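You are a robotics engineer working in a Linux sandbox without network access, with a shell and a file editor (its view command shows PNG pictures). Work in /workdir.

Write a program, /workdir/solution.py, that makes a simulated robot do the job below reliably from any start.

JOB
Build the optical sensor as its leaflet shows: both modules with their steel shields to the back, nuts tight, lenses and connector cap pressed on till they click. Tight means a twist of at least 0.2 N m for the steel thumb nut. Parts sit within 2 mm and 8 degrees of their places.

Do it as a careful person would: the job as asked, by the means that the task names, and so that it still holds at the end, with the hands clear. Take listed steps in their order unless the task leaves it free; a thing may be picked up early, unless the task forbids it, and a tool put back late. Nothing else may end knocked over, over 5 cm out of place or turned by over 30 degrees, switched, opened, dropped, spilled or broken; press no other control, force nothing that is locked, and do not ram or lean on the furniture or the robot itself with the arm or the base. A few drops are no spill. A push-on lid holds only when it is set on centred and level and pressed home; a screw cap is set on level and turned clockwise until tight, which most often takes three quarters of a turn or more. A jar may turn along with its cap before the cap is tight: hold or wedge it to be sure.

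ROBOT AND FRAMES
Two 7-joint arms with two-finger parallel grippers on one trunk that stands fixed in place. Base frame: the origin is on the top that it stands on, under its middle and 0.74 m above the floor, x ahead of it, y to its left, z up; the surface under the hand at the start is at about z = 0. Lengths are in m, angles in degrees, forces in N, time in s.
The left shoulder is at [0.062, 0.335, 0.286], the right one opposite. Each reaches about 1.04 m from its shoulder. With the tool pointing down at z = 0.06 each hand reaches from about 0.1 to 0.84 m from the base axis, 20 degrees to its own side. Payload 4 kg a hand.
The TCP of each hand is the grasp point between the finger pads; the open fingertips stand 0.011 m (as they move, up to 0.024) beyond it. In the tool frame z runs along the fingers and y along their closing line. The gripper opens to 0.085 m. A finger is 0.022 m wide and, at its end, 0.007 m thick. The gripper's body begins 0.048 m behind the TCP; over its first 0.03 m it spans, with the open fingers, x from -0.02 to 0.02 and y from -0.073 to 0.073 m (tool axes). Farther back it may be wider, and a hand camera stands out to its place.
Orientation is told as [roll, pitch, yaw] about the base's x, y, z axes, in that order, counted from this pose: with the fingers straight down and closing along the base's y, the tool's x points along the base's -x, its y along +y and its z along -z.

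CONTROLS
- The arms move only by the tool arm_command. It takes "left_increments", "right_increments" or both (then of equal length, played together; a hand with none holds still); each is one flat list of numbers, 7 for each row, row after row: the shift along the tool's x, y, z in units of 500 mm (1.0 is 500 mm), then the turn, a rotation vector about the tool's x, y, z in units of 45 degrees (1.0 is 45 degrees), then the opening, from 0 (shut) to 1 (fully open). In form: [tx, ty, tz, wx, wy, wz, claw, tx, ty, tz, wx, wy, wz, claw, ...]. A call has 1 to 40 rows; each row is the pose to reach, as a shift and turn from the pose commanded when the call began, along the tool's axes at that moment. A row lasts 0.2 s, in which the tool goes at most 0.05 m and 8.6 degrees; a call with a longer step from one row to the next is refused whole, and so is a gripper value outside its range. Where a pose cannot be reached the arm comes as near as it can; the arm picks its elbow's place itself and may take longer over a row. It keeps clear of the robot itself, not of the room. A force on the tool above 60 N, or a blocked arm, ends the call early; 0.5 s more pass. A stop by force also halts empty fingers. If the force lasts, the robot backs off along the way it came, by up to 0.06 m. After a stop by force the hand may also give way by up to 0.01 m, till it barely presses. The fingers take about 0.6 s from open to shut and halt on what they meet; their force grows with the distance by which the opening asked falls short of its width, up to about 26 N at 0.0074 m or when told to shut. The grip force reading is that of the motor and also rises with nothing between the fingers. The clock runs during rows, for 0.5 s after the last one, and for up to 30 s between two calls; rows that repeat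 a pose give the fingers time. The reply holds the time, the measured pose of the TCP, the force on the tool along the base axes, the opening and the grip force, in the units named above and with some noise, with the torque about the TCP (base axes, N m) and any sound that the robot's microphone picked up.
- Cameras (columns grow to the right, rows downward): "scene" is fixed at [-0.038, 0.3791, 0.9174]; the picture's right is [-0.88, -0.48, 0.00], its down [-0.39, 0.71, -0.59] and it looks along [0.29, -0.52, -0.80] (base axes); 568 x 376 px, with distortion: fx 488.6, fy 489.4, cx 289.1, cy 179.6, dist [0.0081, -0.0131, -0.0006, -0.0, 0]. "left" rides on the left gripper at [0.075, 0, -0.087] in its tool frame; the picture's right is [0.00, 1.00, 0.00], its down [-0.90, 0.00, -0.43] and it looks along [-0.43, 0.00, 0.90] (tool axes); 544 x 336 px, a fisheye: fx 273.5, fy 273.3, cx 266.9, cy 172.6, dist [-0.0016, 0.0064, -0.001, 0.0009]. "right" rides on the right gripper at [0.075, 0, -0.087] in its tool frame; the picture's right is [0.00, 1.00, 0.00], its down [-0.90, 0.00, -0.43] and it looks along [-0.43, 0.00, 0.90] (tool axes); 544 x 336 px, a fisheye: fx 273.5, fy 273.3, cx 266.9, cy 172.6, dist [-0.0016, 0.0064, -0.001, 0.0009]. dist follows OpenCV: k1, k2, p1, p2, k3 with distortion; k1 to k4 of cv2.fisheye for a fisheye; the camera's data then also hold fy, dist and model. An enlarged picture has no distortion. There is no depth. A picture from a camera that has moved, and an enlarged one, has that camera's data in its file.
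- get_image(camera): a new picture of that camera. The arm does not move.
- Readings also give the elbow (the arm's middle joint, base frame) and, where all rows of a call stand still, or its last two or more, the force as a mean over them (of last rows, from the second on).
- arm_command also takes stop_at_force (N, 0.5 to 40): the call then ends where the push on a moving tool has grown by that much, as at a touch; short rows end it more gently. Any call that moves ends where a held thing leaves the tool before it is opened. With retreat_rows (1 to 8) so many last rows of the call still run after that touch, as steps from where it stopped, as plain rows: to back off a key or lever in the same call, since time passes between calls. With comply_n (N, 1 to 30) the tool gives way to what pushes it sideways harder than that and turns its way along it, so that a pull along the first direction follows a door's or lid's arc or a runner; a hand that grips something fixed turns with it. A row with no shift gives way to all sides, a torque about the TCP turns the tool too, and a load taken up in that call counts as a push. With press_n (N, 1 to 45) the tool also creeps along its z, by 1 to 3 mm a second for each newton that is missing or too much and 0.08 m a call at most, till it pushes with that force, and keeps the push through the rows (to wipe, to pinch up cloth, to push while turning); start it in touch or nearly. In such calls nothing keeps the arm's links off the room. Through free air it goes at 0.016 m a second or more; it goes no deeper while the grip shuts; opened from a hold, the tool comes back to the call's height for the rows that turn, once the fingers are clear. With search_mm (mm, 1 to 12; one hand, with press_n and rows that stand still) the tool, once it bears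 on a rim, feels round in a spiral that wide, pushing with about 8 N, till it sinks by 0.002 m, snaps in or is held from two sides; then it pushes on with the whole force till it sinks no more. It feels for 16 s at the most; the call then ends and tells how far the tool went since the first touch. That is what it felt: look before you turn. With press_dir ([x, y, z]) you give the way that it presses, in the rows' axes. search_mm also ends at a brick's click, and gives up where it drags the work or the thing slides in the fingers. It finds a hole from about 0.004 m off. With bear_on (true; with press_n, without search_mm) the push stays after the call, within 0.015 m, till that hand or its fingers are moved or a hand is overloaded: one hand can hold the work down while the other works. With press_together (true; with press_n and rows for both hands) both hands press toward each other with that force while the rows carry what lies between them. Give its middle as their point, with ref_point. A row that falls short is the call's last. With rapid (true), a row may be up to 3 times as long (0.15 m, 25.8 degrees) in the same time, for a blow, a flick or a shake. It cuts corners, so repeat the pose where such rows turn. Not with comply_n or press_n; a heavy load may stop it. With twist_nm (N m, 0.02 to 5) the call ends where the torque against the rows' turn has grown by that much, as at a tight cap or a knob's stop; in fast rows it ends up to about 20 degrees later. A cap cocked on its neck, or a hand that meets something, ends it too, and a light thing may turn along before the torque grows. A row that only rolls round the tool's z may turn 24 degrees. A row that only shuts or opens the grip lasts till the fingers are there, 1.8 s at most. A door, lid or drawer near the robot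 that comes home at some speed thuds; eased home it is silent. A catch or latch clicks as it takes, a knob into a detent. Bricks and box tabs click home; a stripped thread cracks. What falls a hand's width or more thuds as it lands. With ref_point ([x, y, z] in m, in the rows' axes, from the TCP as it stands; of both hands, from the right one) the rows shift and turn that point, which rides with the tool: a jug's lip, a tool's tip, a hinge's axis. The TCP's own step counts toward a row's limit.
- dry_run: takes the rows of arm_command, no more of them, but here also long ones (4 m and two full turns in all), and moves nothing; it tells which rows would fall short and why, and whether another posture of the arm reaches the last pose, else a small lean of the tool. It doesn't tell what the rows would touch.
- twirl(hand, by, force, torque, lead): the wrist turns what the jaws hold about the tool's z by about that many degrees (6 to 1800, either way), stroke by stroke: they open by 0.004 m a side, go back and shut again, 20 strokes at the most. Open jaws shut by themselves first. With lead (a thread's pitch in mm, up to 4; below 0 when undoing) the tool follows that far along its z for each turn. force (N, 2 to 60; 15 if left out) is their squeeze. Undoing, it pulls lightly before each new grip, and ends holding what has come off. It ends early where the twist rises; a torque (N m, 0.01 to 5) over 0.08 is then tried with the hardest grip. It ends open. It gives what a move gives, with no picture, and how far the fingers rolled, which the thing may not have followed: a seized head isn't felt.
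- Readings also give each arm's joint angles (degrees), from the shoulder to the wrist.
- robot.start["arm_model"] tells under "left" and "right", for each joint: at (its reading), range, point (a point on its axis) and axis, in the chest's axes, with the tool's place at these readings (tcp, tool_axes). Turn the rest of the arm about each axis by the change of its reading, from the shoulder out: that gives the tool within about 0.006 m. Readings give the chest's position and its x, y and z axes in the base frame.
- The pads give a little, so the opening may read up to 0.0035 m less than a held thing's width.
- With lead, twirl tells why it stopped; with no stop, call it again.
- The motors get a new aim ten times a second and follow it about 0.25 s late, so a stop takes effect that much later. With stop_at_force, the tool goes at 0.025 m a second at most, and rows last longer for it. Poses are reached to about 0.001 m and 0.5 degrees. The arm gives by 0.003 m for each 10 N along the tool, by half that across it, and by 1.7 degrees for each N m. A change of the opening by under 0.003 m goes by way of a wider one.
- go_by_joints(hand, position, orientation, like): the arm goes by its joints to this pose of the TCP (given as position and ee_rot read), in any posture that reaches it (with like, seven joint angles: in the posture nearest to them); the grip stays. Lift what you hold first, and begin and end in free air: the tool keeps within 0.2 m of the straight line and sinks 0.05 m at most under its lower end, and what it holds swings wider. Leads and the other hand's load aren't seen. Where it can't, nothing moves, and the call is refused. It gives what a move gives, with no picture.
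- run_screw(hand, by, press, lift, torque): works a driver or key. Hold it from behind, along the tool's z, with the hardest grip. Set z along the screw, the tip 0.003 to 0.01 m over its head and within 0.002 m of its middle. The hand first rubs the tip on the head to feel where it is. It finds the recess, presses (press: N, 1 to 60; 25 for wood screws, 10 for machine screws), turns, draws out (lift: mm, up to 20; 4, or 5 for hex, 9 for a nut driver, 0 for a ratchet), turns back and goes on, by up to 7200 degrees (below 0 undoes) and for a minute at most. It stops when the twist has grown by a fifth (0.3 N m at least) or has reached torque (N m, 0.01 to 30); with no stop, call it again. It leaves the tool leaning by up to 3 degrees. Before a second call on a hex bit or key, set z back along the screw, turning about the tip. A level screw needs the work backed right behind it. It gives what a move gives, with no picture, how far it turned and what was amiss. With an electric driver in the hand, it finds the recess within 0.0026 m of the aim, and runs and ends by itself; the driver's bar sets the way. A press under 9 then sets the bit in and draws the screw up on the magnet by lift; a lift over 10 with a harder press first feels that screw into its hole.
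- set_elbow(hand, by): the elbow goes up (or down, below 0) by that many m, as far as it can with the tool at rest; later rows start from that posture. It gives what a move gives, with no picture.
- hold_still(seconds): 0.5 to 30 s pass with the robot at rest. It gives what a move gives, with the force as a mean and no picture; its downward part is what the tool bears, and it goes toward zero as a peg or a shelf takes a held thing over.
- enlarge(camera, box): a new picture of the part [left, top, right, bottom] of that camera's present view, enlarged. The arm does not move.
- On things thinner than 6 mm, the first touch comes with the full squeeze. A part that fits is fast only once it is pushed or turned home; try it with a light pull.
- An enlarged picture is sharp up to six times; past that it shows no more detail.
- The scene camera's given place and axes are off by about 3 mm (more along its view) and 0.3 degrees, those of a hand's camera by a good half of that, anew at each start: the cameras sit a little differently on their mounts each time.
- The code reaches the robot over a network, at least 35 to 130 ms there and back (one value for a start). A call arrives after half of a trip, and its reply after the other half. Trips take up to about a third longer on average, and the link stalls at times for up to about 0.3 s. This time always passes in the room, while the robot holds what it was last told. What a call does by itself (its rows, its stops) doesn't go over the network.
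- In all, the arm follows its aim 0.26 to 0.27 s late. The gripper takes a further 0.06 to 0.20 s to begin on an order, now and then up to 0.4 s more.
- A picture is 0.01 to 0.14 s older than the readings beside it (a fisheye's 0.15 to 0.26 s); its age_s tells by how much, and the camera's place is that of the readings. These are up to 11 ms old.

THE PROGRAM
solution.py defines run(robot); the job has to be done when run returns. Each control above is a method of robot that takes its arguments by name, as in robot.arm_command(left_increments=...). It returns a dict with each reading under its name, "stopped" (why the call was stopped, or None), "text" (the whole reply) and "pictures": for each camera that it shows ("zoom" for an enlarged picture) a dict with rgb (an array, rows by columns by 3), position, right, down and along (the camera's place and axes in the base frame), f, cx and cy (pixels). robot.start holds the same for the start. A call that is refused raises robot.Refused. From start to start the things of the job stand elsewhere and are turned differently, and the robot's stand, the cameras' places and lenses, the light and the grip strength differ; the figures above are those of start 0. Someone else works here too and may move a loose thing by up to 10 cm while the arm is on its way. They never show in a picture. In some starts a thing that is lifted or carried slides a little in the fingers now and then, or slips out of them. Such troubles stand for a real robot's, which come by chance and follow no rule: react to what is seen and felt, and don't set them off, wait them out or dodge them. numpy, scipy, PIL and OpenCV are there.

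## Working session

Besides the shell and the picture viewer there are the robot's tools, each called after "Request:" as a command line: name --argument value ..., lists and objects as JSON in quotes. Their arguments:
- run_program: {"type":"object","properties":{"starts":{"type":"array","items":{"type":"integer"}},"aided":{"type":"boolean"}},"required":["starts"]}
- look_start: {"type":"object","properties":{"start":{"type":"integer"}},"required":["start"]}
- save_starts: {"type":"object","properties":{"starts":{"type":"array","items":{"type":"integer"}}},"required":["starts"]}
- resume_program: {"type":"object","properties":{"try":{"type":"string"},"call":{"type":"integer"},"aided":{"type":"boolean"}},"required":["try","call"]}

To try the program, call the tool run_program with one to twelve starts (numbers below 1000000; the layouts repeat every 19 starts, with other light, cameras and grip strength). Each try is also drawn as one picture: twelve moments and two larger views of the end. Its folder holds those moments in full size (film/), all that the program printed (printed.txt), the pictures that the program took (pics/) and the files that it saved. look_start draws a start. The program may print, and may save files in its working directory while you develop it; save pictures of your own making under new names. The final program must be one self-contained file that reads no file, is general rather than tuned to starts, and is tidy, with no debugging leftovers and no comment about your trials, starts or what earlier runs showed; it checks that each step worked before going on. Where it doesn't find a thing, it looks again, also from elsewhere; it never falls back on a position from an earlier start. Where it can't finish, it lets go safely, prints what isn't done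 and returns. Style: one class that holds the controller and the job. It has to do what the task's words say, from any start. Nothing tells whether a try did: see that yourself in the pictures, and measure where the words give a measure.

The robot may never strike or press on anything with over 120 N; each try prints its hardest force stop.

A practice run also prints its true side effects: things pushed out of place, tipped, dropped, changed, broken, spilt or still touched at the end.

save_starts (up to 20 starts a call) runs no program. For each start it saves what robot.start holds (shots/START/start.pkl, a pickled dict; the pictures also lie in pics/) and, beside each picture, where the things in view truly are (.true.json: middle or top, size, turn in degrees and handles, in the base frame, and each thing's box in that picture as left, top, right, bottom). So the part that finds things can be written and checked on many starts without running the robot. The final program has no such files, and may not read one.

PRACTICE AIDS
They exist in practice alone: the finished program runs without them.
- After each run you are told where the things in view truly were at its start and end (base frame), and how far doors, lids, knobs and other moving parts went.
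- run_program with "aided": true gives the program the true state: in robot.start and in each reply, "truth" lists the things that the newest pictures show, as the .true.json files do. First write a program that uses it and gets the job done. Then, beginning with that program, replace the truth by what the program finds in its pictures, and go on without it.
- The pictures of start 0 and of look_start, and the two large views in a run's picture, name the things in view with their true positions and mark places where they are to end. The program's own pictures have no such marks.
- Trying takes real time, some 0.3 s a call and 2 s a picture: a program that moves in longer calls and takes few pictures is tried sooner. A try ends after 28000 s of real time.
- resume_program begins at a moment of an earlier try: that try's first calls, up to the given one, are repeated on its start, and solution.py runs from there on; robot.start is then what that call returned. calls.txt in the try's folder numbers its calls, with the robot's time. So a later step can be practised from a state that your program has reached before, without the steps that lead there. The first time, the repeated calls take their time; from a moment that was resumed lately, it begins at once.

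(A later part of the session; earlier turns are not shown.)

```bash
cd /workdir && ls && wc -l src/*.py dev/log.py && cat src/d_job.py | sed -n 1,420p
```

```text
dev
out
pics
runs
shots
solution.py
src
start0
tools
  225 src/a_head.py
  291 src/b_parts.py
  220 src/c_arm.py
  772 src/d_job.py
   95 dev/log.py
 1603 total


# ---------------------------------------------------------------- the job

GOOD_FIT = 0.62
TRIES = 9
MIDDLE = np.array([0.33, 0])
OVERLOOKS = ((10, 8), (28, -8), (18, 22))
WIDE_LOOKS = ((0.5, 0.05, 0.3), (0.25, 0.28, 0.33))
CLOSE_LOOKS = tuple((x, y, 0.19) for x in (0.11, 0.39) for y in (0.42, 0.13, -0.15)) + ((0.15, -0.36, 0.17),)
LARGE_PARTS = ("base", "hood", "gasket", "board")
SLIDING = np.array([0.004, 0.001, 0.002, 0.01, 0.1, 0.01])
SEATED = np.array([0.0015, 0.0015, 1e-5, 1e-5, 1e-5, 0.01])
PITCH = 1 * MM
NUT_TORQUES = (0.3, 0.3, 0.3, 0.3, 0.25, 0.22, 0.2)


class SensorBuilder:
    """Builds the sensor with one hand at a time, while the other is parked high up.

    A step that goes wrong raises RuntimeError; the part is then looked for and the step tried again.
    """

    def __init__(self, robot):
        self.robot = robot
        self.reading = robot.start
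        self.heard = ""
        self.hand = "left"
        self.aim = self.tool()
        self.opening = FULL_OPENING
        self.mounts = {}
        self.room = list(STAND)
        self.places = {}
        self.lost = set()
        self.examined = set()
        self.built = ["base"]
        self.held = None
        self.grip = None
        self.chance = np.random.default_rng(0)

    # ------------------------------------------------------------ readings and moves

    def call(self, control, **arguments):
        reply = getattr(self.robot, control)(**arguments)
        if "left_position" in reply:
            self.reading = reply
        self.heard += f" {reply.get('heard') or ''}"
        return reply

    def tool(self):
        pose = shift(*self.reading[self.hand + "_position"])
        pose[:3, :3] = Rotation.from_euler("xyz", self.reading[self.hand + "_ee_rot"], degrees=True).as_matrix()
        return pose @ DOWN

    def angles(self, hand):
        return np.array(self.reading[hand + "_joint angles"]) * JOINT_SIGNS[hand]

    def width(self):
        return self.reading[self.hand + "_gripper_width"]

    def move(self, pose, pace=0.02, **stops):
        """Goes straight to a pose, by pace (m) a row; tells whether something stopped it."""
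        step = between(self.aim, pose)
        count = int(np.clip(np.ceil(max(np.linalg.norm(step[:3]) / pace, np.linalg.norm(step[3:]) / pace / 5)), 1, 40))
        scaled = np.r_[step[:3] / 0.5, np.degrees(step[3:]) / 45]
        rows = [np.r_[scaled * (k + 1) / count, self.opening / FULL_OPENING] for k in range(count)]
        stopped = self.call("arm_command", **{self.hand + "_increments": np.ravel(rows).tolist()}, **stops)["stopped"]
        if stopped:
            done = between(self.aim, self.tool())[:3] @ step[:3] / max(step[:3] @ step[:3], 1e-9)
            pose = self.aim @ twist(step * np.clip(done, 0, 1))
        self.aim = pose
        self.check_hold()
        return bool(stopped)

    def feel(self, pose, pace, force):
        """Goes gently to a pose; tells whether the hand met something on the way, twice over."""
        return all(self.move(pose, pace, stop_at_force=force) for _ in range(2))

    def set_opening(self, opening):
        self.opening = min(opening, FULL_OPENING)
        self.move(self.aim)

    def check_hold(self):
        if self.held and (self.width() < 1.5 * MM or "left the tool" in (self.reading["stopped"] or "")):
            raise RuntimeError(f"the {self.let_go()} has left the fingers")

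    def let_go(self):
        """Takes note that the held part is free, somewhere under the hand; gives its name."""
        name, pose, self.held = self.held, self.tool() @ self.grip, None
        self.places[name] = flat(*pose[:2, 3], 0, yaw_of(pose))
        self.lost.add(name)
        return name

    def swing(self, angles):
        """Goes to a posture by the joints or, where that is refused, in short straight moves along the same way."""
        start, pose = self.angles(self.hand), arm_frames(self.hand, angles)[3]
        try:
            stopped = self.call("go_by_joints", hand=self.hand, position=pose[:3, 3].tolist(),
                                orientation=Rotation.from_matrix((pose @ DOWN)[:3, :3]).as_euler("xyz", True).tolist(),
                                like=(angles * JOINT_SIGNS[self.hand]).tolist())["stopped"]
        except self.robot.Refused:
            stops = np.linspace(start, angles, 2 + int(np.abs(angles - start).max() / 15))[1:]
            stopped = any(self.move(arm_frames(self.hand, stop)[3]) for stop in stops)
        short = stopped or np.linalg.norm(between(self.tool(), pose)[:3]) > 5 * MM
        self.aim = self.tool() if short else pose
        self.check_hold()
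        if short:
            raise RuntimeError(f"the arm didn't get there: {self.reading['stopped']}")

    def travel(self, angles):
        """Goes to a posture by a way that is clear of all that is known."""
        if angles is None:
            raise RuntimeError("the place is out of reach")
        for stop in self.route(self.angles(self.hand), angles):
            self.swing(stop)

    def park(self):
        self.travel(parked(self.hand))
        self.set_opening(0)

    def use(self, hand):
        if hand != self.hand:
            self.park()
            self.hand = hand
            self.aim = arm_frames(hand, parked(hand))[3]

    # ------------------------------------------------------------ clear ways

    def surroundings(self, hand):
        return self.room + parked_solids("left" if hand == "right" else "right")

    def obstacles(self, hand, *left_out):
        return self.surroundings(hand) + [solid(pose, THINGS[name].bounds) for name, pose in self.places.items()
                                          if name not in left_out]

    def blocks(self, *left_out):
        """Solids that fit the things on the table closely, also the parts that are built together."""
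        poses = {**self.places, **{name: self.seat(name) for name in self.built}}
        return [solid(pose, block) for name, pose in poses.items() if name not in left_out
                for block in THINGS[name].blocks]

    def carried(self):
        if not self.held:
            return hand_balls(self.opening)
        return np.r_[hand_balls(self.width()), moved(self.grip, part_balls(PARTS[self.held]))]

    def route(self, start, goal):
        """The postures by which the arm gets from one posture to another soonest, clear of all that is known."""
        hand, carried, solids = self.hand, self.carried(), self.obstacles(self.hand, self.held) + [TABLE]

        def gap(postures):
            return gaps(np.vstack([arm_balls(hand, angles, carried) for angles in postures]), solids).min()

        def clear(a, b):
            postures = np.linspace(a, b, 3 + int(np.abs(b - a)[:6].max() / 1.5 + abs(b[6] - a[6]) / 10))
            track = np.array([arm_frames(hand, angles)[3][:3, 3] for angles in postures])
            bulge = np.linalg.norm(track - np.linspace(track[0], track[-1], len(track)), axis=1).max()
            return (bulge < 0.15 and track[:, 2].min() > min(track[[0, -1], 2]) - 0.005
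                    and gap(postures) > min(2 * CLEARANCE, gap([a, b]) - MM))

        if clear(start, goal):
            return [goal]
        stops = [arm_angles(hand, shift(z=rise) @ arm_frames(hand, end)[3])
                 for end in (start, goal) for rise in (0.03, 0.1, 0.2)]
        for heading, reach, height in itertools.product(np.linspace(start[0], goal[0], 5), (0.3, 0.41, 0.52, 0.62),
                                                        (0.125, 0.2, 0.34)):
            angles = arm_angles(hand, shoulder(hand) @ turn("z", heading) @ shift(reach, 0, height - 0.286)
                                @ turn("z", 180) @ DOWN)
            if angles is not None:
                stops += [np.r_[angles[:6], roll] for roll in np.linspace(start[6], goal[6], 3)]
        stops = np.array([start, goal] + [a for a in stops if a is not None and gap([a]) > 3 * CLEARANCE])
        steps = np.abs(stops[:, None] - stops)
        cost = 25 + steps.max(2) + 0.3 * steps[..., :6].sum(2)
        checked = set()
        for _ in range(1500):
            before = dijkstra(cost, indices=0, return_predecessors=True)[1]
            way = [1]
            while before[way[0]] >= 0:
                way.insert(0, before[way[0]])
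            if len(way) == 1:
                break
            for a, b in zip(way, way[1:]):
                if (a, b) not in checked and not clear(stops[a], stops[b]):
                    cost[a, b] = cost[b, a] = 0
                    break
                checked.add((a, b))
            else:
                return stops[way[1:]]
        raise RuntimeError("the arm has no clear way")

    def approach(self, hand, tools, balls, solids):
        """The first posture of a hand that can go through some poses clear of the solids, or None."""
        postures = [arm_angles(hand, tool) for tool in tools]
        if any(angles is None for angles in postures) or np.ptp(postures, axis=0)[6] > 90:
            return None
        clear = gaps(np.vstack([arm_balls(hand, angles, balls) for angles in postures]), solids).min() > CLEARANCE
        return postures[0] if clear else None

    def stands(self, hand, point, ahead, rolls):
        """Clear postures with the open hand over a point, with the wrist as near to some angles as may be."""
        solids, balls = self.obstacles(hand), hand_balls(FULL_OPENING) + (0, 0, 0, 2 * CLEARANCE)
        postures = [self.approach(hand, [flat(*point, yaw) @ DOWN @ shift(ahead)], balls, solids)
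                    for yaw in range(0, 360, 15)]
        postures = [angles for angles in postures if angles is not None]
        return [min(postures, key=lambda angles: abs(angles[6] - roll)) for roll in rolls if postures]

    # ------------------------------------------------------------ looking

    def look(self, points, hand=None):
        """An enlarged picture of the region round some points."""
        hand = hand or self.hand
        lens = self.robot.start["pictures"][hand]
        tool = self.tool() if hand == self.hand else arm_frames(hand, self.angles(hand))[3]
        local = apply(np.linalg.inv(tool @ CAMERA), points)
        aside = np.linalg.norm(local[:, :2], axis=1, keepdims=True) + 1e-9
        pixels = local[:, :2] / aside * np.arctan2(aside, local[:, 2:]) * lens["f"] + (lens["cx"], lens["cy"])
        size = np.array(lens["rgb"].shape[1::-1])
        middle = np.clip((pixels.min(0) + pixels.max(0)) / 2, 45, size - 45)
        half = np.maximum(np.ptp(pixels, axis=0) / 2, 45)
        corners = np.clip([middle - half, middle + half], 0, size)
        picture = self.call("enlarge", camera=hand, box=corners.astype(int).ravel().tolist())["pictures"]["zoom"]
        pose = shift(*picture["position"])
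        pose[:3, :3] = Rotation.from_matrix(np.c_[picture["right"], picture["down"], picture["along"]]).as_matrix()
        own = self.carried() if hand == self.hand else hand_balls(0)
        return {"pose": pose @ self.mounts.get(hand, shift()), "f": picture["f"],
                "least": 0.6, "slack": (0.8 if hand in self.mounts else 1.5) * MM,
                "centre": np.array([picture["cx"], picture["cy"]]), "maps": colour_maps(picture["rgb"]),
                "balls": moved(tool, np.delete(own, np.argmax(own[:, 0] * (own[:, 2] < -0.09)), 0))}

    def look_at(self, pose, corners, margin=0.012):
        self.call("hold_still", seconds=0.5)
        low, high = (corners.min(0) - margin) / MM, (corners.max(0) + margin) / MM
        return self.look(apply(pose, box(low[0], high[0], low[1], high[1], *corners[[0, -1], 2] / MM)))

    def overlook(self, regions, ahead):
        """Pictures of regions (x, y to the camera's own side, radius) of the table, from both hands."""
        return [self.look(disc(0, 0, radius / MM, 0) + (x + ahead, y * SIDE[hand], 0), hand)
                for hand in SIDE for x, y, radius in regions]

    def sightings(self, view, name, known):
        """Where a picture shows a part, clear of the things known, each time as (score, name, pose)."""
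        solids = STAND + [solid(pose, THINGS[other].bounds) for other, pose in known.items() if other != "rest"]

        def possible(point):
            ray = np.linspace(point, view["pose"][:3, 3], 100)
            return (-0.1 < point[0] < 0.68 and abs(point[1]) < 0.72 and in_sight(view, ray[:1])[0]
                    and gaps(np.c_[ray, np.full(100, 0.003)], solids).min() > 0)

        if name == "base":
            top = PARTS[next(top for top in ("hood", "gasket", "base") if top in self.built)]
            starts = [(0, pose @ turn("z", yaw) @ np.linalg.inv(top.seat))
                      for pose in guesses(view, top, top.seat[2, 3], possible) for yaw in range(0, 360, top.alike)]
        else:
            starts = [(0.1 * rank, pose) for rank, level in enumerate(PARTS[name].levels)
                      for pose in guesses(view, PARTS[name], level, possible)]
        marks = stack_marks(self.built) if name == "base" else PARTS[name].marks
        reaches = (12, 8, 5, 3, 1.5, 1) if name in LARGE_PARTS else (5, 4, 2.5, 1.5, 1)
        fits = [(doubt, *fit([view], marks, pose, LYING, reaches)) for doubt, pose in starts]
        return [(score - doubt, name, pose) for doubt, pose, score in fits if score > GOOD_FIT]

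    def recognise(self, views, names, known):
        """Adds to the things known those parts that the pictures show best."""
        seen = [sighting for view in views for name in names if name not in known
                for sighting in self.sightings(view, name, known)]
        for _, name, pose in sorted(seen, key=lambda sighting: -sighting[0]):
            solids = [solid(place, THINGS[other].bounds) for other, place in known.items()]
            if name not in known and gaps(np.array([[*pose[:3, 3], 0.005]]), solids)[0] > 0:
                known[name] = pose

    def find_room(self, views):
        """Finds the leaflet, behind which the hands have no business, and the wall on the right."""
        fits = [fit([view], FIGURE.marks, pose) for view in views for pose in guesses(view, FIGURE, 0)]
        pose, score = max(fits, key=lambda found: found[1], default=(None, 0))
        if score > GOOD_FIT:
            wall = wall_foot(self.look(disc(350, -600, 280, 0), "right"))
            self.places["leaflet"] = pose @ FACE
            self.room += [solid(pose, box(-2000, 2000, 190, 500, 0, 2000)),
                          solid(shift(y=wall), box(-2000, 2000, -500, 0, 0, 2000), 0.02)]

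    def survey(self, wanted):
        """Looks over the table with both hands, from one posture after another, till the wanted things show.

        Gives the things that it sees and the closer pictures. A part that has fallen or lies askew isn't noted.
        """
        loose = ["base"] + [name for name in PARTS if name not in self.built]
        wide, close = [], []
        self.park()
        for count, posture in enumerate(OVERLOOKS):
            if count:
                self.stand(*posture)
            self.call("hold_still", seconds=0.5)
            wide += self.overlook(WIDE_LOOKS, 0.06 * count)
            close += self.overlook(CLOSE_LOOKS, 0.06 * count)
            if "leaflet" not in self.places:
                self.find_room(wide + close)
            seen = {name: pose for name, pose in self.places.items() if name == "leaflet"}
            self.recognise(wide + close, [name for name in loose if name in LARGE_PARTS], seen)
            known = {**{name: pose for name, pose in self.places.items() if name == "base"}, **seen}
            if "base" in known:
                self.recognise(close, [name for name in loose if name not in LARGE_PARTS], known)
            if all(name in (seen if name == "base" else known) for name in wanted):
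                break
        if count:
            self.stand(*OVERLOOKS[0])
        for name, pose in known.items():
            if name == "base" or name not in self.lost | self.examined:
                self.note(name, pose)
        missing = [name for name in wanted if name not in self.places]
        if missing:
            raise RuntimeError("not found: " + ", ".join(missing))
        return known, close

    def stand(self, heading, lean):
        """Brings both arms to a posture high over the table."""
        for self.hand in SIDE:
            self.aim = self.tool()
            self.swing(parked(self.hand, heading, lean))
            self.set_opening(0)

    def note(self, name, pose):
        self.places[name] = pose
        self.lost.discard(name)
        self.examined.discard(name)
        if name == "gasket" and abs(pose[2, 3] - PARTS[name].levels[0]) < 0.01 * MM:
            self.places["rest"] = shift(z=-pose[2, 3]) @ pose

    def spot(self, name, margin=0.02):
        """Measures a part anew from close by; gives how far it lies from where it was thought to be."""
        part, before = PARTS[name], self.places[name]
        view = self.look_at(before, part.bounds, margin)
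        if name == "base":
            view.update(least=0.3, slack=1.5 * MM)
        pose, score = fit([view], stack_marks(self.built) if name == "base" else part.marks, before)
        if score < 0.8:
            others = {other: place for other, place in self.places.items() if other != name}
            score, _, pose = max([(score, name, pose)] + self.sightings(view, name, others), key=lambda s: s[0])
        if score < GOOD_FIT:
            self.lost.add(name)
            raise RuntimeError(f"the {name} isn't where it was")
        self.note(name, turned_like(part, pose, before))
        return apart(part, pose, before)

    def calibrate(self):
        """Finds how the hand's camera really sits, from pictures of the base taken from several sides and heights."""
        stands = self.stands(self.hand, apply(self.places["base"], (0.015, 0, 0.09)), -0.015, (-105, 0, 105))
        if self.hand in self.mounts or not stands:
            return
        self.set_opening(FULL_OPENING)
        views = []
        for angles in stands:
            self.travel(angles)
            if not views and self.spot("base") > 0.03:
                raise RuntimeError("the base has moved")
            views.append(self.look_at(self.places["base"], PARTS["base"].bounds))
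            self.move(shift(z=0.1) @ self.aim, 0.04)
            views.append(self.look_at(self.places["base"], PARTS["base"].bounds))
        mount, self.places["base"], score = fit_mount(views, stack_marks(self.built), self.places["base"])
        if score < GOOD_FIT:
            raise RuntimeError("the pictures of the base don't agree")
        self.mounts[self.hand] = mount

    # ------------------------------------------------------------ parts that have fallen or been moved

    def known_marks(self, left_out):
        marks = [(THINGS[name].all_round[0], pose) for name, pose in self.places.items() if name not in (left_out, "base")]
        return marks + [(mark, self.places["base"]) for mark in stack_marks(self.built)]

    def look_round(self, point, size):
        """Pictures from four sides of the table round a point, wide enough for a part of some size near it."""
        height = 0.11 + size
        self.rise(height)
        ways = [(hand, self.stands(hand, (*point + share * (MIDDLE - point), height), 0.015, (-135, -45, 45, 135)))
                for share in (0, 0.2) for hand in SIDE]
        hand, stands = max(ways, key=lambda way: (min(len({angles[6] for angles in way[1]}), 3),
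                                                  way[0] in self.mounts, way[0] == self.hand))
        views = []
        if stands:
            self.use(hand)
            self.calibrate()
            self.set_opening(FULL_OPENING)
        for angles in sorted(stands, key=lambda angles: -angles[6] * np.sign(self.angles(hand)[6])):
            self.travel(angles)
            self.call("hold_still", seconds=0.5)
            view = self.look(disc(*point / MM, size / MM + 55, 0, 40))
            views.append(dict(view, slack=max(view["slack"], MM)))
        return views

    def examine(self, name, point):
        """Looks closely for a part near a point, in any attitude; tells whether it is there."""
        part, seat = PARTS[name], self.seat(name)
        views = self.look_round(point, np.abs(part.bounds).max())
        if not views:
            return False
        starts = rough_poses(views, part, point, self.known_marks(name))
        if np.linalg.norm(seat[:2, 3] - point) < 0.06:
            starts += [seat @ shift(*offset * MM) for offset in np.array(list(itertools.product((-8, 0, 8), (-8, 0, 8), (0, 5))))]
        pose, score = locate(views, part, starts, [] if name in LARGE_PARTS else self.blocks(name, "base"))
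        if score < GOOD_FIT:
            return False
        if lowest(part, pose) < (2 if self.hand in self.mounts else 8) * MM:
            pose = shift(z=-lowest(part, pose)) @ pose
        level = levelled(part, pose)
        on_base = gaps(np.array([[*pose[:3, 3], MM]]), [solid(self.places["base"], PARTS["base"].bounds)])[0] < 0
        self.note(name, pose if level is None or on_base else level)
        self.examined.add(name)
        return True

    def find(self, name):
        """Looks for a part where it was last, then wherever the table shows it or its colour, then all round."""
        last = self.places[name][:2, 3]
        if self.examine(name, last):
            return
        known, views = self.survey([name])
        marks, tried = self.known_marks(name), []
        sighted = [pose[:2, 3] for other, pose in known.items() if other == name]
        stains = [point[:2] for view in views for point in traces(view, PARTS[name], marks)]
        ring = list(last + disc(0, 0, 110, 0)[::6, :2])
        for point in sighted + sorted(stains, key=lambda point: np.linalg.norm(point - last)) + ring:
            if len(tried) < 14 and all(np.linalg.norm(point - other) > 0.045 for other in tried):
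                tried.append(point)
```

```bash
cd /workdir && cat src/c_arm.py && cat dev/r1.py && cat tools/mk.sh && cat tools/ed.py
```

```text
# ---------------------------------------------------------------- arms

SIDE = {"left": 1, "right": -1}
JOINT_SIGNS = {"left": np.array([-1, 1, 1, 1, 1, 1, 1]), "right": np.array([1, 1, -1, 1, -1, 1, -1])}
UPPER_ARM, FOREARM, HAND_LENGTH = 0.4208, 0.3143, 0.3095
FULL_OPENING = 0.085
CARRY = 0.07  # what the hand moves over the table keeps this high
CLEARANCE = 0.003
PLAY = 0.009  # the fingers open this much wider than a part where room is scarce
WIDE_PLAY = 0.016
DOWN = turn("y", 180)
CAMERA = shift(0.075, 0, -0.087) @ turn("y", -25.5) @ turn("z", 90)
PALM = np.array([(0, 0, -70, 40), (0, 0, -110, 45), (0, 0, -160, 47), (0, 0, -220, 47), (0, 0, -280, 47),
                 (-48, 0, -105, 26), (60, 25, -165, 25), (60, -25, -165, 25), (80, 0, -95, 26)]) * MM


def shoulder(hand):
    return shift(0.06, 0.33 * SIDE[hand], 0.286)


def arm_frames(hand, angles):
    """Poses of the shoulder, the elbow, the wrist and the tool."""
    a = angles
    elbow = shoulder(hand) @ turn("z", a[0]) @ turn("y", a[1]) @ turn("z", a[2]) @ shift(z=UPPER_ARM)
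    wrist = elbow @ turn("y", a[3]) @ turn("z", a[4]) @ shift(z=FOREARM)
    tool = wrist @ turn("y", a[5]) @ turn("z", a[6] + 180) @ shift(z=HAND_LENGTH)
    return shoulder(hand), elbow, wrist, tool


def arm_angles(hand, tool):
    """Joint angles that reach a pose with the elbow straight up; None if it is out of reach."""
    x, y, z = (tool @ shift(z=-HAND_LENGTH))[:3, 3] - shoulder(hand)[:3, 3]
    reach = np.linalg.norm([x, y, z])
    if not 0.255 < reach < 0.72:
        return None
    heading = np.degrees(np.arctan2(y, x))
    bend = np.degrees(np.arccos((reach ** 2 - UPPER_ARM ** 2 - FOREARM ** 2) / (2 * UPPER_ARM * FOREARM)))
    lean = np.degrees(np.arccos(z / reach)
                      - np.arccos((UPPER_ARM ** 2 + reach ** 2 - FOREARM ** 2) / (2 * UPPER_ARM * reach)))
    rest = turn("y", -lean - bend) @ turn("z", -heading) @ tool @ turn("z", 180)
    angles = np.degrees([np.arctan2(rest[1, 2], rest[0, 2]), np.arccos(np.clip(rest[2, 2], -1, 1)),
                         np.arctan2(rest[2, 1], -rest[2, 0])])
    if abs(heading) > 165 or abs(angles[0]) > 80 or not 8 < angles[1] < 114.5 or abs(angles[2]) > 168:
        return None
    return np.r_[heading, lean, 0, bend, angles]


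def parked(hand, heading=10, lean=8):
    """A posture high over the table, from which the hand's camera overlooks it."""
    return np.array([-heading * SIDE[hand], lean, 0, 55 - lean, 0, 114, 0], float)


def fingertip(opening):
    """How far the fingertips stand beyond the TCP."""
    return np.sqrt(0.0575 ** 2 - (min(opening, FULL_OPENING) / 2 - 0.0055) ** 2) - 0.0332


def hand_balls(opening):
    """Balls (x, y, z, radius) that cover the hand, in the tool frame."""
    half, tip = opening / 2 / MM, fingertip(opening) / MM
    finger = np.array([(6, half + 4.5, tip - 5, 6), (-6, half + 4.5, tip - 5, 6), (0, half + 8, tip - 18, 11),
                       (0, half + 11, tip - 35, 13), (0, half + 19, tip - 55, 16), (0, 50, -60, 18)]) * MM
    return np.r_[finger, finger * (1, -1, 1, 1), PALM]


def fine_hand(opening, margin=0.4):
    """The hand's balls, with points for the fingertips that count as clear at a margin (mm) from a solid."""
    half, tip, balls = opening / 2 / MM, fingertip(opening) / MM, hand_balls(opening)
    points = [(x, side * (half + y), tip - z, margin - CLEARANCE / MM) for x in np.linspace(-11, 11, 5) for side in (1, -1)
              for y, z in ((0, 0), (7, 0), (0, 7), (8, 7), (0, 14), (9, 14), (0, 22), (10, 22))]
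    return np.r_[np.array(points) * MM, balls[balls[:, 3] > 0.012]]


def moved(pose, balls):
    return np.c_[apply(pose, balls[:, :3]), balls[:, 3]]


def arm_balls(hand, angles, carried):
    """Balls that cover an arm from its upper arm on, with those that it carries."""
    start, elbow, wrist, tool = arm_frames(hand, angles)
    centres = np.r_[np.linspace(start[:3, 3], elbow[:3, 3], 7)[3:-1], np.linspace(elbow[:3, 3], wrist[:3, 3], 6)]
    return np.r_[np.c_[centres, np.full(len(centres), 0.055)], moved(tool, carried)]


def solid(pose, corners, radius=0.0):
    """A box round the corners, grown by a radius."""
    return np.linalg.inv(pose), corners.min(0), corners.max(0), radius


def gaps(balls, solids):
    """For each ball, its distance from the nearest solid."""
    nearest = np.full(len(balls), np.inf)
    for inverse, low, high, radius in solids:
        local = apply(inverse, balls[:, :3])
        nearest = np.minimum(nearest, np.linalg.norm(local - np.clip(local, low, high), axis=1) - radius)
    return nearest - balls[:, 3]


TABLE = solid(shift(), box(-2000, 2000, -2000, 2000, -100, 0))
STAND = [solid(shift(), box(0, 0, 0, 0, -50, 10), 0.058), solid(shift(), box(-40, 55, -10, 10, 40, 110), 0.022),
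         solid(shift(0, 0, 0.05) @ turn("y", -20), box(0, 0, 0, 0, 0, 1000), 0.03),
         solid(shift(), box(-100, -100, 0, 0, 280, 1000), 0.06),
         *(solid(shoulder(hand), box(0, 0, 0, 0, -286, 40), 0.055) for hand in SIDE)]


def parked_solids(hand):
    _, elbow, wrist, tool = arm_frames(hand, parked(hand))
    return [solid(elbow, box(0, 0, 0, 0, -420, 0), 0.065), solid(wrist, box(0, 0, 0, 0, -315, 0), 0.065),
            solid(tool, box(0, 60, 0, 0, -310, -25), 0.06)]


def part_balls(part):
    """Balls that cover a part, in its own frame."""
    low, high = part.bounds.min(0), part.bounds.max(0)
    radius = max(0.6 * high[2], 0.009)
    lines = [np.linspace(a + min(0.7 * radius, (b - a) / 2), b - min(0.7 * radius, (b - a) / 2),
                         int(np.ceil((b - a) / radius / 1.5))) for a, b in zip(low[:2], high[:2])]
    return np.array([(x, y, radius, radius) for x in lines[0] for y in lines[1]])


# ---------------------------------------------------------------- holds
# A hold is the tool's pose in a part's frame.

PAD = np.array([(x, 0, -z) for z in range(1, 35, 2) for x in range(-10, 11, 2)]) * MM
CLOSINGS = {"x": [turn("z", 90), turn("z", 270)], "y": [shift(), turn("z", 180)], "z": [turn("x", 90), turn("x", 270)],
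            "o": [turn("z", yaw) for yaw in range(0, 360, 15)]}
STEEPEST = 60


def grasp(part, yaw):
    """The hold from above in which a part is set in, and the part's width between the fingers."""
    width = np.ptp(part.bounds, axis=0)[0 if yaw % 180 == 90 and not part.round else 1]
    return flat(0, 0, part.tips + fingertip(width), yaw) @ DOWN, width


def lean_of(tool):
    return 180 - tilt_of(tool)


def backed(tool, rise):
    """A tool's pose drawn up along its pads."""
    way = (0, 0, 1) - tool[:3, 1] * tool[2, 1]
    return shift(*way * rise / max(way[2], 0.5)) @ tool


def way_in(part, pose, hold):
    """The tool's poses on its way to a hold: over the part, just clear of it, and at it."""
    near = backed(pose @ hold, 0.03)
    return shift(z=max(CARRY - 0.03 - lowest(part, pose), 0)) @ near, near, pose @ hold


def pinches(part, pose):
    """The holds on a part in any pose, in groups that differ only in place: (holds, width, how poor each grip is)."""
    for corners, axes in part.handles:
        for axis, closing in ((axis, closing) for axis in axes for closing in CLOSINGS[axis]):
            half = np.ptp(corners, axis=0) / 2
            half = np.r_[4 * MM, half[1:]] if axis == "o" else np.abs(half @ closing[:3, :3])
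            grid = np.array(list(itertools.product(np.linspace(-1, 1, 15), [0], np.linspace(-1, 1, 15)))) * (half + 6 * MM)
            for pitch in (turn("y", angle) for angle in range(0, 360, 15)):
                if lean_of(pose @ closing @ pitch) > STEEPEST or 2 * half[1] + PLAY > FULL_OPENING:
                    continue
                pads = apply(pitch, PAD) + grid[:, None]
                touch = np.all(np.abs(pads) <= half, 2)
                area = 4 * touch.sum(1)
                lever = np.linalg.norm(np.sum(pads * touch[..., None], 1), axis=1) * 4 / np.maximum(area, 1)
                good = (area > 25) & ~touch[:, -11:].any(1)
                holds = [shift(*corners.mean(0)) @ closing @ shift(*place) @ pitch @ shift(z=-fingertip(2 * half[1]))
                         for place in grid[good]]
                if holds:
                    yield np.array(holds), 2 * half[1], 1500 / area[good] + 0.6 * lever[good] / MM


def heights(pose, holds, balls):
    """For each of a group of holds, how high the lowest of the hand's balls stays over the table."""
    balls = moved(pose @ holds[0], balls)
    return (balls[:, 2] - balls[:, 3]).min() + (holds[:, :3, 3] - holds[0, :3, 3]) @ pose[2, :3]


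def stances(part, holds, width):
    """For each of a group of holds, the most upright pose in which the hand can set the part on the table."""
    upright = turn("x", 180 * (part.reversible and holds[0, 2, 2] > 0))
    tool = upright @ holds[0]
    lean = lean_of(tool)
    axis = np.cross(tool[:3, 2] + 1e-6 * tool[:3, 0], (0, 0, -1))
    poses = [on_table(part, twist(np.r_[0, 0, 0, axis / np.linalg.norm(axis) * np.radians(lean - left)]) @ upright)
             for left in np.linspace(min(lean, STEEPEST), 0, 13)]
    clear = np.array([heights(pose, holds, fine_hand(width + PLAY, -4)) > CLEARANCE for pose in poses])
    clear[-1] = True
    return np.array(poses)[clear.argmax(0)]


def room_round(pose, holds, width, solids):
    """For each of a group of holds, how near the hand comes to the solids as it takes the part."""
    tool = pose @ holds[0]
    balls = np.vstack([moved(tool, fine_hand(width))]
                      + [moved(backed(tool, rise), fine_hand(width + PLAY)) for rise in (0, 0.008, 0.018, 0.03)])
    shifts = np.c_[(holds[:, :3, 3] - holds[0, :3, 3]) @ pose[:3, :3].T, np.zeros(len(holds))]
    return gaps((balls + shifts[:, None]).reshape(-1, 4), solids).reshape(len(holds), -1).min(1)


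def best_pinches(part, pose, solids):
    """The best hold from each direction by which a part can be taken and set down no worse than it lies,
    each as (cost, hold, width, the pose in which it is set down)."""
    def tilts(poses):
        return np.minimum(tilt_of(poses), 180 - tilt_of(poses)) if part.reversible else tilt_of(poses)

    own = [solid(shift(), block) for block in part.blocks]
    for holds, width, costs in pinches(part, pose):
        ends = stances(part, holds, width)
        costs += tilts(ends) + (lean_of(pose @ holds) ** 2 + lean_of(ends @ holds) ** 2) / 100
        usable = (heights(pose, holds, fine_hand(width)) > CLEARANCE) & (tilts(ends) < tilts(pose) + 15)
        if usable.any():
            holds, ends, costs = holds[usable], ends[usable], costs[usable]
            room = room_round(pose, holds, width, solids)
            costs += np.where(room > CLEARANCE, 5 * np.maximum(6 - room / MM, 0), np.inf)
            best = np.argmin(costs)
            if np.isfinite(costs[best]) and gaps(moved(holds[best], PALM), own).min() > 0:
                yield costs[best], holds[best], width, ends[best]
exec(open('/workdir/dev/lib.py').read())
def restore(path):
    S=pickle.load(open(path,'rb')) if isinstance(path,str) else path
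    class R: start=S['reading']
    b=SensorBuilder(R); b.__dict__.update(S); return b
if __name__=='__main__':
  for p in sys.argv[1:]:
    b=restore(p); print(p,b.hand,b.held,b.angles(b.hand),b.aim[:3,3]*1000)
    name=b.held or [n for n in b.examined if n in b.places][0]
    settings=b.all_settings(name); T=b.takings(name)
    print([(round(t[0]),t[1][0],round(lean_of(b.places[name]@t[3])),round(tilt_of(t[5]))) for t in T[:8]])
    way=b.ferry_plan(name,T,b.free_spots(name,b.places[name][:2,3]),lambda s:b.best_plan(name,s,settings))
    h,hold,w,pose=way
    print(h,arm_angles(h,way_in(PARTS[name],b.places[name],hold)[0]),arm_angles(h,way_in(PARTS[name],pose,hold)[0]))
cd /workdir; cat src/a_head.py src/b_parts.py src/c_arm.py src/d_job.py > out/final.py
if [ "$1" = final ]; then cp out/final.py solution.py; else cat out/final.py dev/log.py $1 > solution.py; fi
python3 -m pyflakes out/final.py 2>/dev/null; python3 -c "import ast;ast.parse(open('/workdir/solution.py').read())"; date
def sub(p,old,new,count=1):
    p='/workdir/'+p; s=open(p).read(); assert s.count(old)==count,(s.count(old),old); open(p,'w').write(s.replace(old,new))
def between(p,a,b,new):
    p='/workdir/'+p; s=open(p).read(); assert s.count(a)==1,(a,s.count(a)); i=s.index(a); j=s.index(b,i+len(a)); open(p,'w').write(s[:i]+new+s[j:])
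```

```bash
cd /workdir && sed -n 420,775p src/d_job.py
```

```text
                tried.append(point)
                if self.examine(name, point):
                    return
        raise RuntimeError(f"the {name} isn't to be found")

    # ------------------------------------------------------------ planning

    def seat(self, name):
        return self.places["base"] @ PARTS[name].seat

    def over_seat(self, name):
        """A part's pose squared up to its seat, if it lies level in it or right over it; else None."""
        pose, seat = self.places[name], self.seat(name)
        seat[2, 3] = max(seat[2, 3], pose[2, 3])
        if apart(PARTS[name], pose, seat) > 3.5 * MM:
            return None
        seat[:2, 3] = pose[:2, 3]
        return seat

    def settings(self, hand, name):
        """The ways in which a hand can set a part in, each as (rank, hold, width, posture over the seat)."""
        part, seat, solids = PARTS[name], self.seat(name), self.obstacles(hand, name, "base")
        ways = []
        for rank, yaw in enumerate(part.turns):
            hold, width = grasp(part, yaw)
            angles = self.approach(hand, way_in(part, seat, hold), hand_balls(width + PLAY), solids)
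            if angles is not None:
                ways.append((rank // 2, hold, width, angles))
        if "nut" in name:
            sweep = np.vstack([moved(seat @ hold, hand_balls(0.04)) for hold, _ in (grasp(part, y) for y in part.turns)])
            clear = gaps(sweep, solids).min() > CLEARANCE
            ways = [(2 * (hand == "right"), *way[1:]) for way in ways if clear and 0 < way[3][6] < 100]
        return ways

    def all_settings(self, name):
        return [(hand, *way) for hand in SIDE for way in self.settings(hand, name)]

    def best_plan(self, name, pose, settings):
        """The quickest way to take a part from a pose to its seat, as (hand, part's pose, hold, width), or None."""
        part, plans, solids = PARTS[name], [], {hand: self.obstacles(hand, name) for hand in SIDE}
        yaws = range(0, 360, max(part.alike, 30)) if levelled(part, pose) is not None else ()
        for (hand, rank, hold, width, end), yaw in itertools.product(settings, yaws):
            turned = pose @ turn("z", yaw)
            start = self.approach(hand, way_in(part, turned, hold), hand_balls(width + WIDE_PLAY), solids[hand])
            if start is not None:
                time = np.abs(start - self.angles(hand)).max() + 1.5 * np.abs(end - start).max()
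                time += 200 * rank + 150 * (hand != self.hand) + 400 * (hand not in self.mounts)
                plans.append((time, (hand, turned, hold, width)))
        return min(plans, key=lambda plan: plan[0], default=(0, None))[1]

    def free_spots(self, name, near):
        """Poses on the table with room round them for a part, those near a point and with much room first."""
        part, balls = PARTS[name], part_balls(PARTS[name])
        spots = [flat(x, y, 0, yaw) for x in np.arange(0.14, 0.5, 0.02) for y in np.arange(-0.3, 0.31, 0.02)
                 for yaw in range(0, part.alike, 30)]
        room = gaps(np.vstack([moved(spot, balls) for spot in spots]), self.obstacles(self.hand, name))
        room = room.reshape(len(spots), -1).min(1)
        cost = np.linalg.norm(np.array(spots)[:, :2, 3] - near[:2], axis=1) - 6 * np.minimum(room, 0.045)
        return [spots[k] for k in np.argsort(cost) if room[k] > 0.015]

    def takings(self, name):
        """The ways to take a part however it lies, best first, each as (cost, hand, posture, hold, width, stance).

        A little chance in the costs keeps a hold that has failed from being chosen every time.
        """
        part, pose, blocks, ways = PARTS[name], self.places[name], self.blocks(name), []
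        for (cost, hold, width, stance), hand in itertools.product(best_pinches(part, pose, blocks), SIDE):
            start = self.approach(hand, way_in(part, pose, hold), fine_hand(width + PLAY), self.surroundings(hand) + blocks)
            if start is not None:
                ways.append((cost + 8 * (hand != self.hand) + self.chance.uniform(0, 8), hand, start, hold, width, stance))
        return sorted(ways, key=lambda way: way[0])

    def ferry_plan(self, name, takings, spots, serves=lambda spot: True):
        """A way to bring a part to the first of some spots that serves, as (hand, hold, width, pose there), or None."""
        part, solids = PARTS[name], {hand: self.obstacles(hand, name) for hand in SIDE}
        yaws = range(0, 360, max(part.alike, 45))
        for group, spot in itertools.product((takings[:6], takings[6:24], takings[24:60]), spots):
            ways = []
            for (cost, hand, start, hold, width, stance), yaw in itertools.product(group, yaws):
                pose = spot @ turn("z", yaw) @ stance
                end = self.approach(hand, way_in(part, pose, hold), hand_balls(width + PLAY), solids[hand])
                if end is not None:
                    ways.append((cost + 0.05 * np.abs(end - start).max(), (hand, hold, width, pose)))
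            if ways and serves(spot):
                return min(ways, key=lambda way: way[0])[1]
        return None

    def awkward_parts(self, base):
        """How many loose parts would have to be moved first with the base in a pose; many if one can't go in."""
        before, self.places["base"] = self.places["base"], base
        count = 0
        for name in (name for name in PARTS if name not in self.built):
            settings = self.all_settings(name)
            count += 20 if not settings else self.best_plan(name, self.places[name], settings) is None
        self.places["base"] = before
        return count

    def base_plan(self):
        """A way to bring the bare base to where the hands can serve it better, or None if it stands well."""
        now = self.awkward_parts(self.places["base"])
        if now < 2:
            return None
        takings = self.takings("base")
        spots = [spot for spot in self.free_spots("base", MIDDLE)[:200] if self.ferry_plan("base", takings, [spot])][:24]
        counts = [self.awkward_parts(spot) for spot in spots]
        better = [spots[k] for k in np.argsort(counts, kind="stable") if counts[k] <= now - 2]
        return self.ferry_plan("base", takings, better)

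    # ------------------------------------------------------------ handling

    def reach_for(self, name, hand, hold, opening):
        """Brings the open fingers round a part; one that hasn't just been examined is measured from above first."""
        self.use(hand)
        self.set_opening(opening)
        self.travel(arm_angles(hand, way_in(PARTS[name], self.places[name], hold)[0]))
        if name not in self.examined and self.spot(name) > 0.015:
            raise RuntimeError(f"the {name} lies elsewhere")
        over, near, at = way_in(PARTS[name], self.places[name], hold)
        self.move(over)
        if self.feel(near, 0.005, 5) or self.move(at, 0.0025, stop_at_force=4) and (
                np.linalg.norm(between(self.tool(), at)[:3]) > 4.5 * MM):
            self.lost.add(name)
            raise RuntimeError(f"the fingers met something on the way to the {name}")

    def take(self, name, hold, width):
        opening = self.opening
        self.set_opening(0)
        if self.width() < 1.5 * MM or abs(self.width() - width) > 4.5 * MM:
            self.set_opening(opening)
            self.lost.add(name)
            raise RuntimeError(f"the fingers didn't close on the {name} as they should")
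        offset = np.linalg.inv(hold) @ np.linalg.inv(self.places[name]) @ self.tool()
        self.held, self.grip = name, shift(-offset[0, 3], 0, -offset[2, 3]) @ np.linalg.inv(hold)

    def lift(self):
        """Takes the held part straight up to the height at which it is carried."""
        self.heard = ""
        height = CARRY - lowest(PARTS[self.held], self.aim @ self.grip)
        if height > MM:
            slow = height if self.held in self.examined else min(height, 0.01)
            top = shift(z=height) @ self.aim
            self.move(shift(z=slow) @ self.aim, 0.005)
            if slow < height:
                self.move(top)

    def release(self):
        self.let_go()
        self.set_opening(self.width() + PLAY)
        self.rise()

    def rise(self, height=CARRY + 0.025):
        """Takes the empty hand up, clear of the parts."""
        if self.aim[2, 3] < height - MM:
            self.move(backed(self.aim, 0.025), 0.006)
        if self.aim[2, 3] < height - MM:
            self.move(shift(z=height - self.aim[2, 3]) @ self.aim)

    def put_down(self, pose):
        """Sets the held part on the table in a pose, by feel."""
        over, near, at = way_in(PARTS[self.held], pose, np.linalg.inv(self.grip))
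        self.travel(arm_angles(self.hand, over))
        if not self.feel(near, 0.005, 5):
            self.feel(shift(z=-0.004) @ at, 0.002, 3)
        self.release()

    def ferry(self, name, way):
        """Brings a part to another spot on the table and finds how it lies there."""
        if way is None:
            self.lost.add(name)
            raise RuntimeError(f"no hand can get at the {name}")
        hand, hold, width, pose = way
        self.reach_for(name, hand, hold, width + PLAY)
        self.take(name, hold, width)
        self.lift()
        self.put_down(pose)
        if name in self.examined:
            self.find(name)
        else:
            self.spot(name)

    def give_up_hold(self):
        """Sets what the hand holds down on a free spot, or right below if there is none."""
        self.lift()
        name, start = self.held, self.angles(self.hand)
        pose = self.aim @ self.grip
        stance = on_table(PARTS[name], turn("z", -yaw_of(pose)) @ pose)
        way = self.ferry_plan(name, [(0, self.hand, start, np.linalg.inv(self.grip), self.width(), stance)],
                              self.free_spots(name, pose[:2, 3]))
        self.put_down(way[3] if way else shift(z=-lowest(PARTS[name], pose)) @ pose)

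    def measure_grip(self):
        """Measures how the held part sits in the fingers now; tells whether it shows there."""
        part, tool = PARTS[self.held], self.tool()
        view = dict(self.look_at(tool @ self.grip, part.bounds, 0.006), balls=np.zeros((0, 4)))
        tool = self.tool()
        pose, score = fit([view], part.marks, tool @ self.grip, SLIDING, (4, 3, 2, 1.5, 1, 1), tool)
        if score > 0.5:
            self.grip = np.linalg.inv(tool) @ pose
        return score > 0.5

    def measure_seat(self, name):
        """A part's seat, as the parts right round it show it; the gasket lies too loosely to tell."""
        view = self.look_at(self.seat(name), PARTS[name].bounds, 0.012 if name in LARGE_PARTS else 0.02)
        marks = stack_marks(self.built, [other for other in self.built if other != "gasket"])
        return fit([view], marks, self.places["base"], SEATED, (2.5, 1.5, 1, 1), self.seat(name))[0] @ PARTS[name].seat

    def bring_over(self, name):
        """Carries a part to the base, measures its seat and the hold, and gives the tool's pose at the seat."""
        part, hold, solids = PARTS[name], np.linalg.inv(self.grip), self.obstacles(self.hand, name)
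        ahead = {"gasket": [], "hood": [], "board": [(-0.055, 0)]}.get(name, [(-0.04, 0)])
        stands = [self.approach(self.hand, [way_in(part, self.seat(name), hold)[0] @ shift(*offset)],
                                self.carried() + (0, 0, 0, CLEARANCE), solids)
                  for offset in ahead + [(0, 0.095), (0, -0.095), (0, 0)]]
        self.travel(next((angles for angles in stands if angles is not None), None))
        if self.spot("base") > 0.015:
            raise RuntimeError("the base has moved")
        seat = self.measure_seat(name)
        self.move(way_in(part, seat, hold)[0])
        if not self.measure_grip() or lean_of(self.grip) > (4 if "nut" in name else 12):
            raise RuntimeError(f"the {name} has slid too far in the fingers")
        return seat @ np.linalg.inv(self.grip)

    def height(self, tool):
        """How high the held part is over its seat, with the tool in a pose."""
        return (tool @ self.grip)[2, 3] - PARTS[self.held].seat[2, 3]

    def push_home(self, name):
        """Lowers the held part, pushing harder step by step; tells whether it is home, by its click or its height."""
        clicks = name == "cap" or "lens" in name
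        for force in (8, 14, 20) if clicks else (4, 9):
            self.move(shift(z=-self.height(self.aim) - 0.0004 * force - MM) @ self.aim, 0.0015, stop_at_force=force)
            if clicks and self.heard.rfind("snap") > self.heard.rfind("pop"):
                return True
            if not clicks and self.height(self.tool()) < (8 if "nut" in name else 3 if "module" in name else 2) * MM:
                return True
        return False

    def set_in(self, name):
        """Carries the held part to its seat and pushes it home."""
        part = PARTS[name]
        for _ in range(3):
            self.lift()
            entry = shift(z=part.entry + 2 * MM - part.seat[2, 3]) @ self.bring_over(name)
            if not self.feel(entry, 0.004, 4) and self.push_home(name):
                return
        raise RuntimeError(f"the {name} doesn't go in")

    def tighten(self, name):
        """Runs the held nut down its stud till the twist tells that it is tight, and not merely cocked."""
        to_go = min(self.height(self.tool()), 6 * MM) - 2.2 * MM
        self.let_go()
        for torque in NUT_TORQUES:
            reply = self.call("twirl", hand=self.hand, by=900, force=15, torque=torque, lead=PITCH / MM)
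            to_go -= reply["fingers rolled"] / 360 * PITCH
            if "twist" in (reply["stopped"] or ""):
                break
        self.aim, self.opening = self.tool(), self.width()
        self.rise(CARRY + 0.055)
        if "twist" not in (reply["stopped"] or "") or to_go > 0:
            raise RuntimeError(f"the {name} didn't come tight")

    def inspect(self, name):
        """Tells whether a picture shows a part in its place."""
        part = PARTS[name]
        view = dict(self.look_at(self.places["base"], PARTS["base"].bounds), least=0.3, slack=1.5 * MM)
        base, score = fit([view], stack_marks(self.built + [name]), self.places["base"])
        pose, own_score = fit([view], part.marks, base @ part.seat, LYING, (2.5, 1.5, 1))
        return min(score, own_score) > 0.5 and np.linalg.norm((pose - base @ part.seat)[:2, 3]) < 2 * MM

    def fetch(self, name):
        """Takes a part in the hold for setting it in; if it lies awkwardly, it is first moved and turned upright."""
        settings = self.all_settings(name)
        if not settings:
            raise RuntimeError(f"no hand can reach the place of the {name}")
        for _ in range(5):
            plan = self.best_plan(name, self.places[name], settings)
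            if plan:
                break
            self.ferry(name, self.ferry_plan(name, self.takings(name), self.free_spots(name, self.places[name][:2, 3]),
                                             lambda spot: self.best_plan(name, spot, settings)))
        else:
            raise RuntimeError(f"the {name} still lies awkwardly")
        hand, self.places[name], hold, width = plan
        self.use(hand)
        self.calibrate()
        self.reach_for(name, hand, hold, width + WIDE_PLAY)
        if name not in self.examined and self.spot(name, 0.008) > 0.004:
            raise RuntimeError(f"the {name} has moved")
        self.take(name, hold, width)

    def reseat(self, name):
        """Takes hold of a part that lies right over its seat, and pushes it; tells whether it is home."""
        settings = sorted(self.all_settings(name), key=lambda way: (way[0] != self.hand, way[1]))
        if not settings:
            raise RuntimeError(f"no hand can reach the place of the {name}")
        hand, _, hold, width, _ = settings[0]
        self.places[name] = self.over_seat(name)
        self.reach_for(name, hand, hold, width + PLAY)
        self.take(name, hold, width)
        return self.push_home(name)

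    def mount(self, name):
        """Takes a part from where it lies and builds it in."""
        if "base" in self.lost:
            self.survey(["base"])
        if name in self.lost:
            self.find(name)
        way = self.base_plan() if self.built == ["base"] and name not in self.examined else None
        if way:
            self.ferry("base", way)
        home = False
        if self.over_seat(name) is None:
            self.fetch(name)
        else:
            home = self.reseat(name)
        if not home:
            self.set_in(name)
        if "nut" in name:
            self.tighten(name)
        else:
            self.release()
        if not home and not self.inspect(name):
            raise RuntimeError(f"the {name} doesn't show in its place")
        del self.places[name]
        self.built.append(name)

    def attempt(self, step, *arguments):
        """Tries a step till it works, now and then with a new look over the table; tells whether it did."""
        for count in range(TRIES):
            try:
                if self.held:
                    self.give_up_hold()
                self.rise()
                if count % 3 == 2:
                    self.survey(["base"])
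                step(*arguments)
                return True
            except (RuntimeError, ValueError, self.robot.Refused) as trouble:
                print(f"Setback: {trouble}")
        return False

    def build(self):
        if self.attempt(self.stand, *OVERLOOKS[0]) and self.attempt(self.survey, ["leaflet", *PARTS]):
            for name in list(PARTS)[1:]:
                if not self.attempt(self.mount, name):
                    break
        self.attempt(self.park)
        missing = [name for name in PARTS if name not in self.built]
        print("Not built in: " + ", ".join(missing) if missing else "The sensor is built.")


def run(robot):
    SensorBuilder(robot).build()
```

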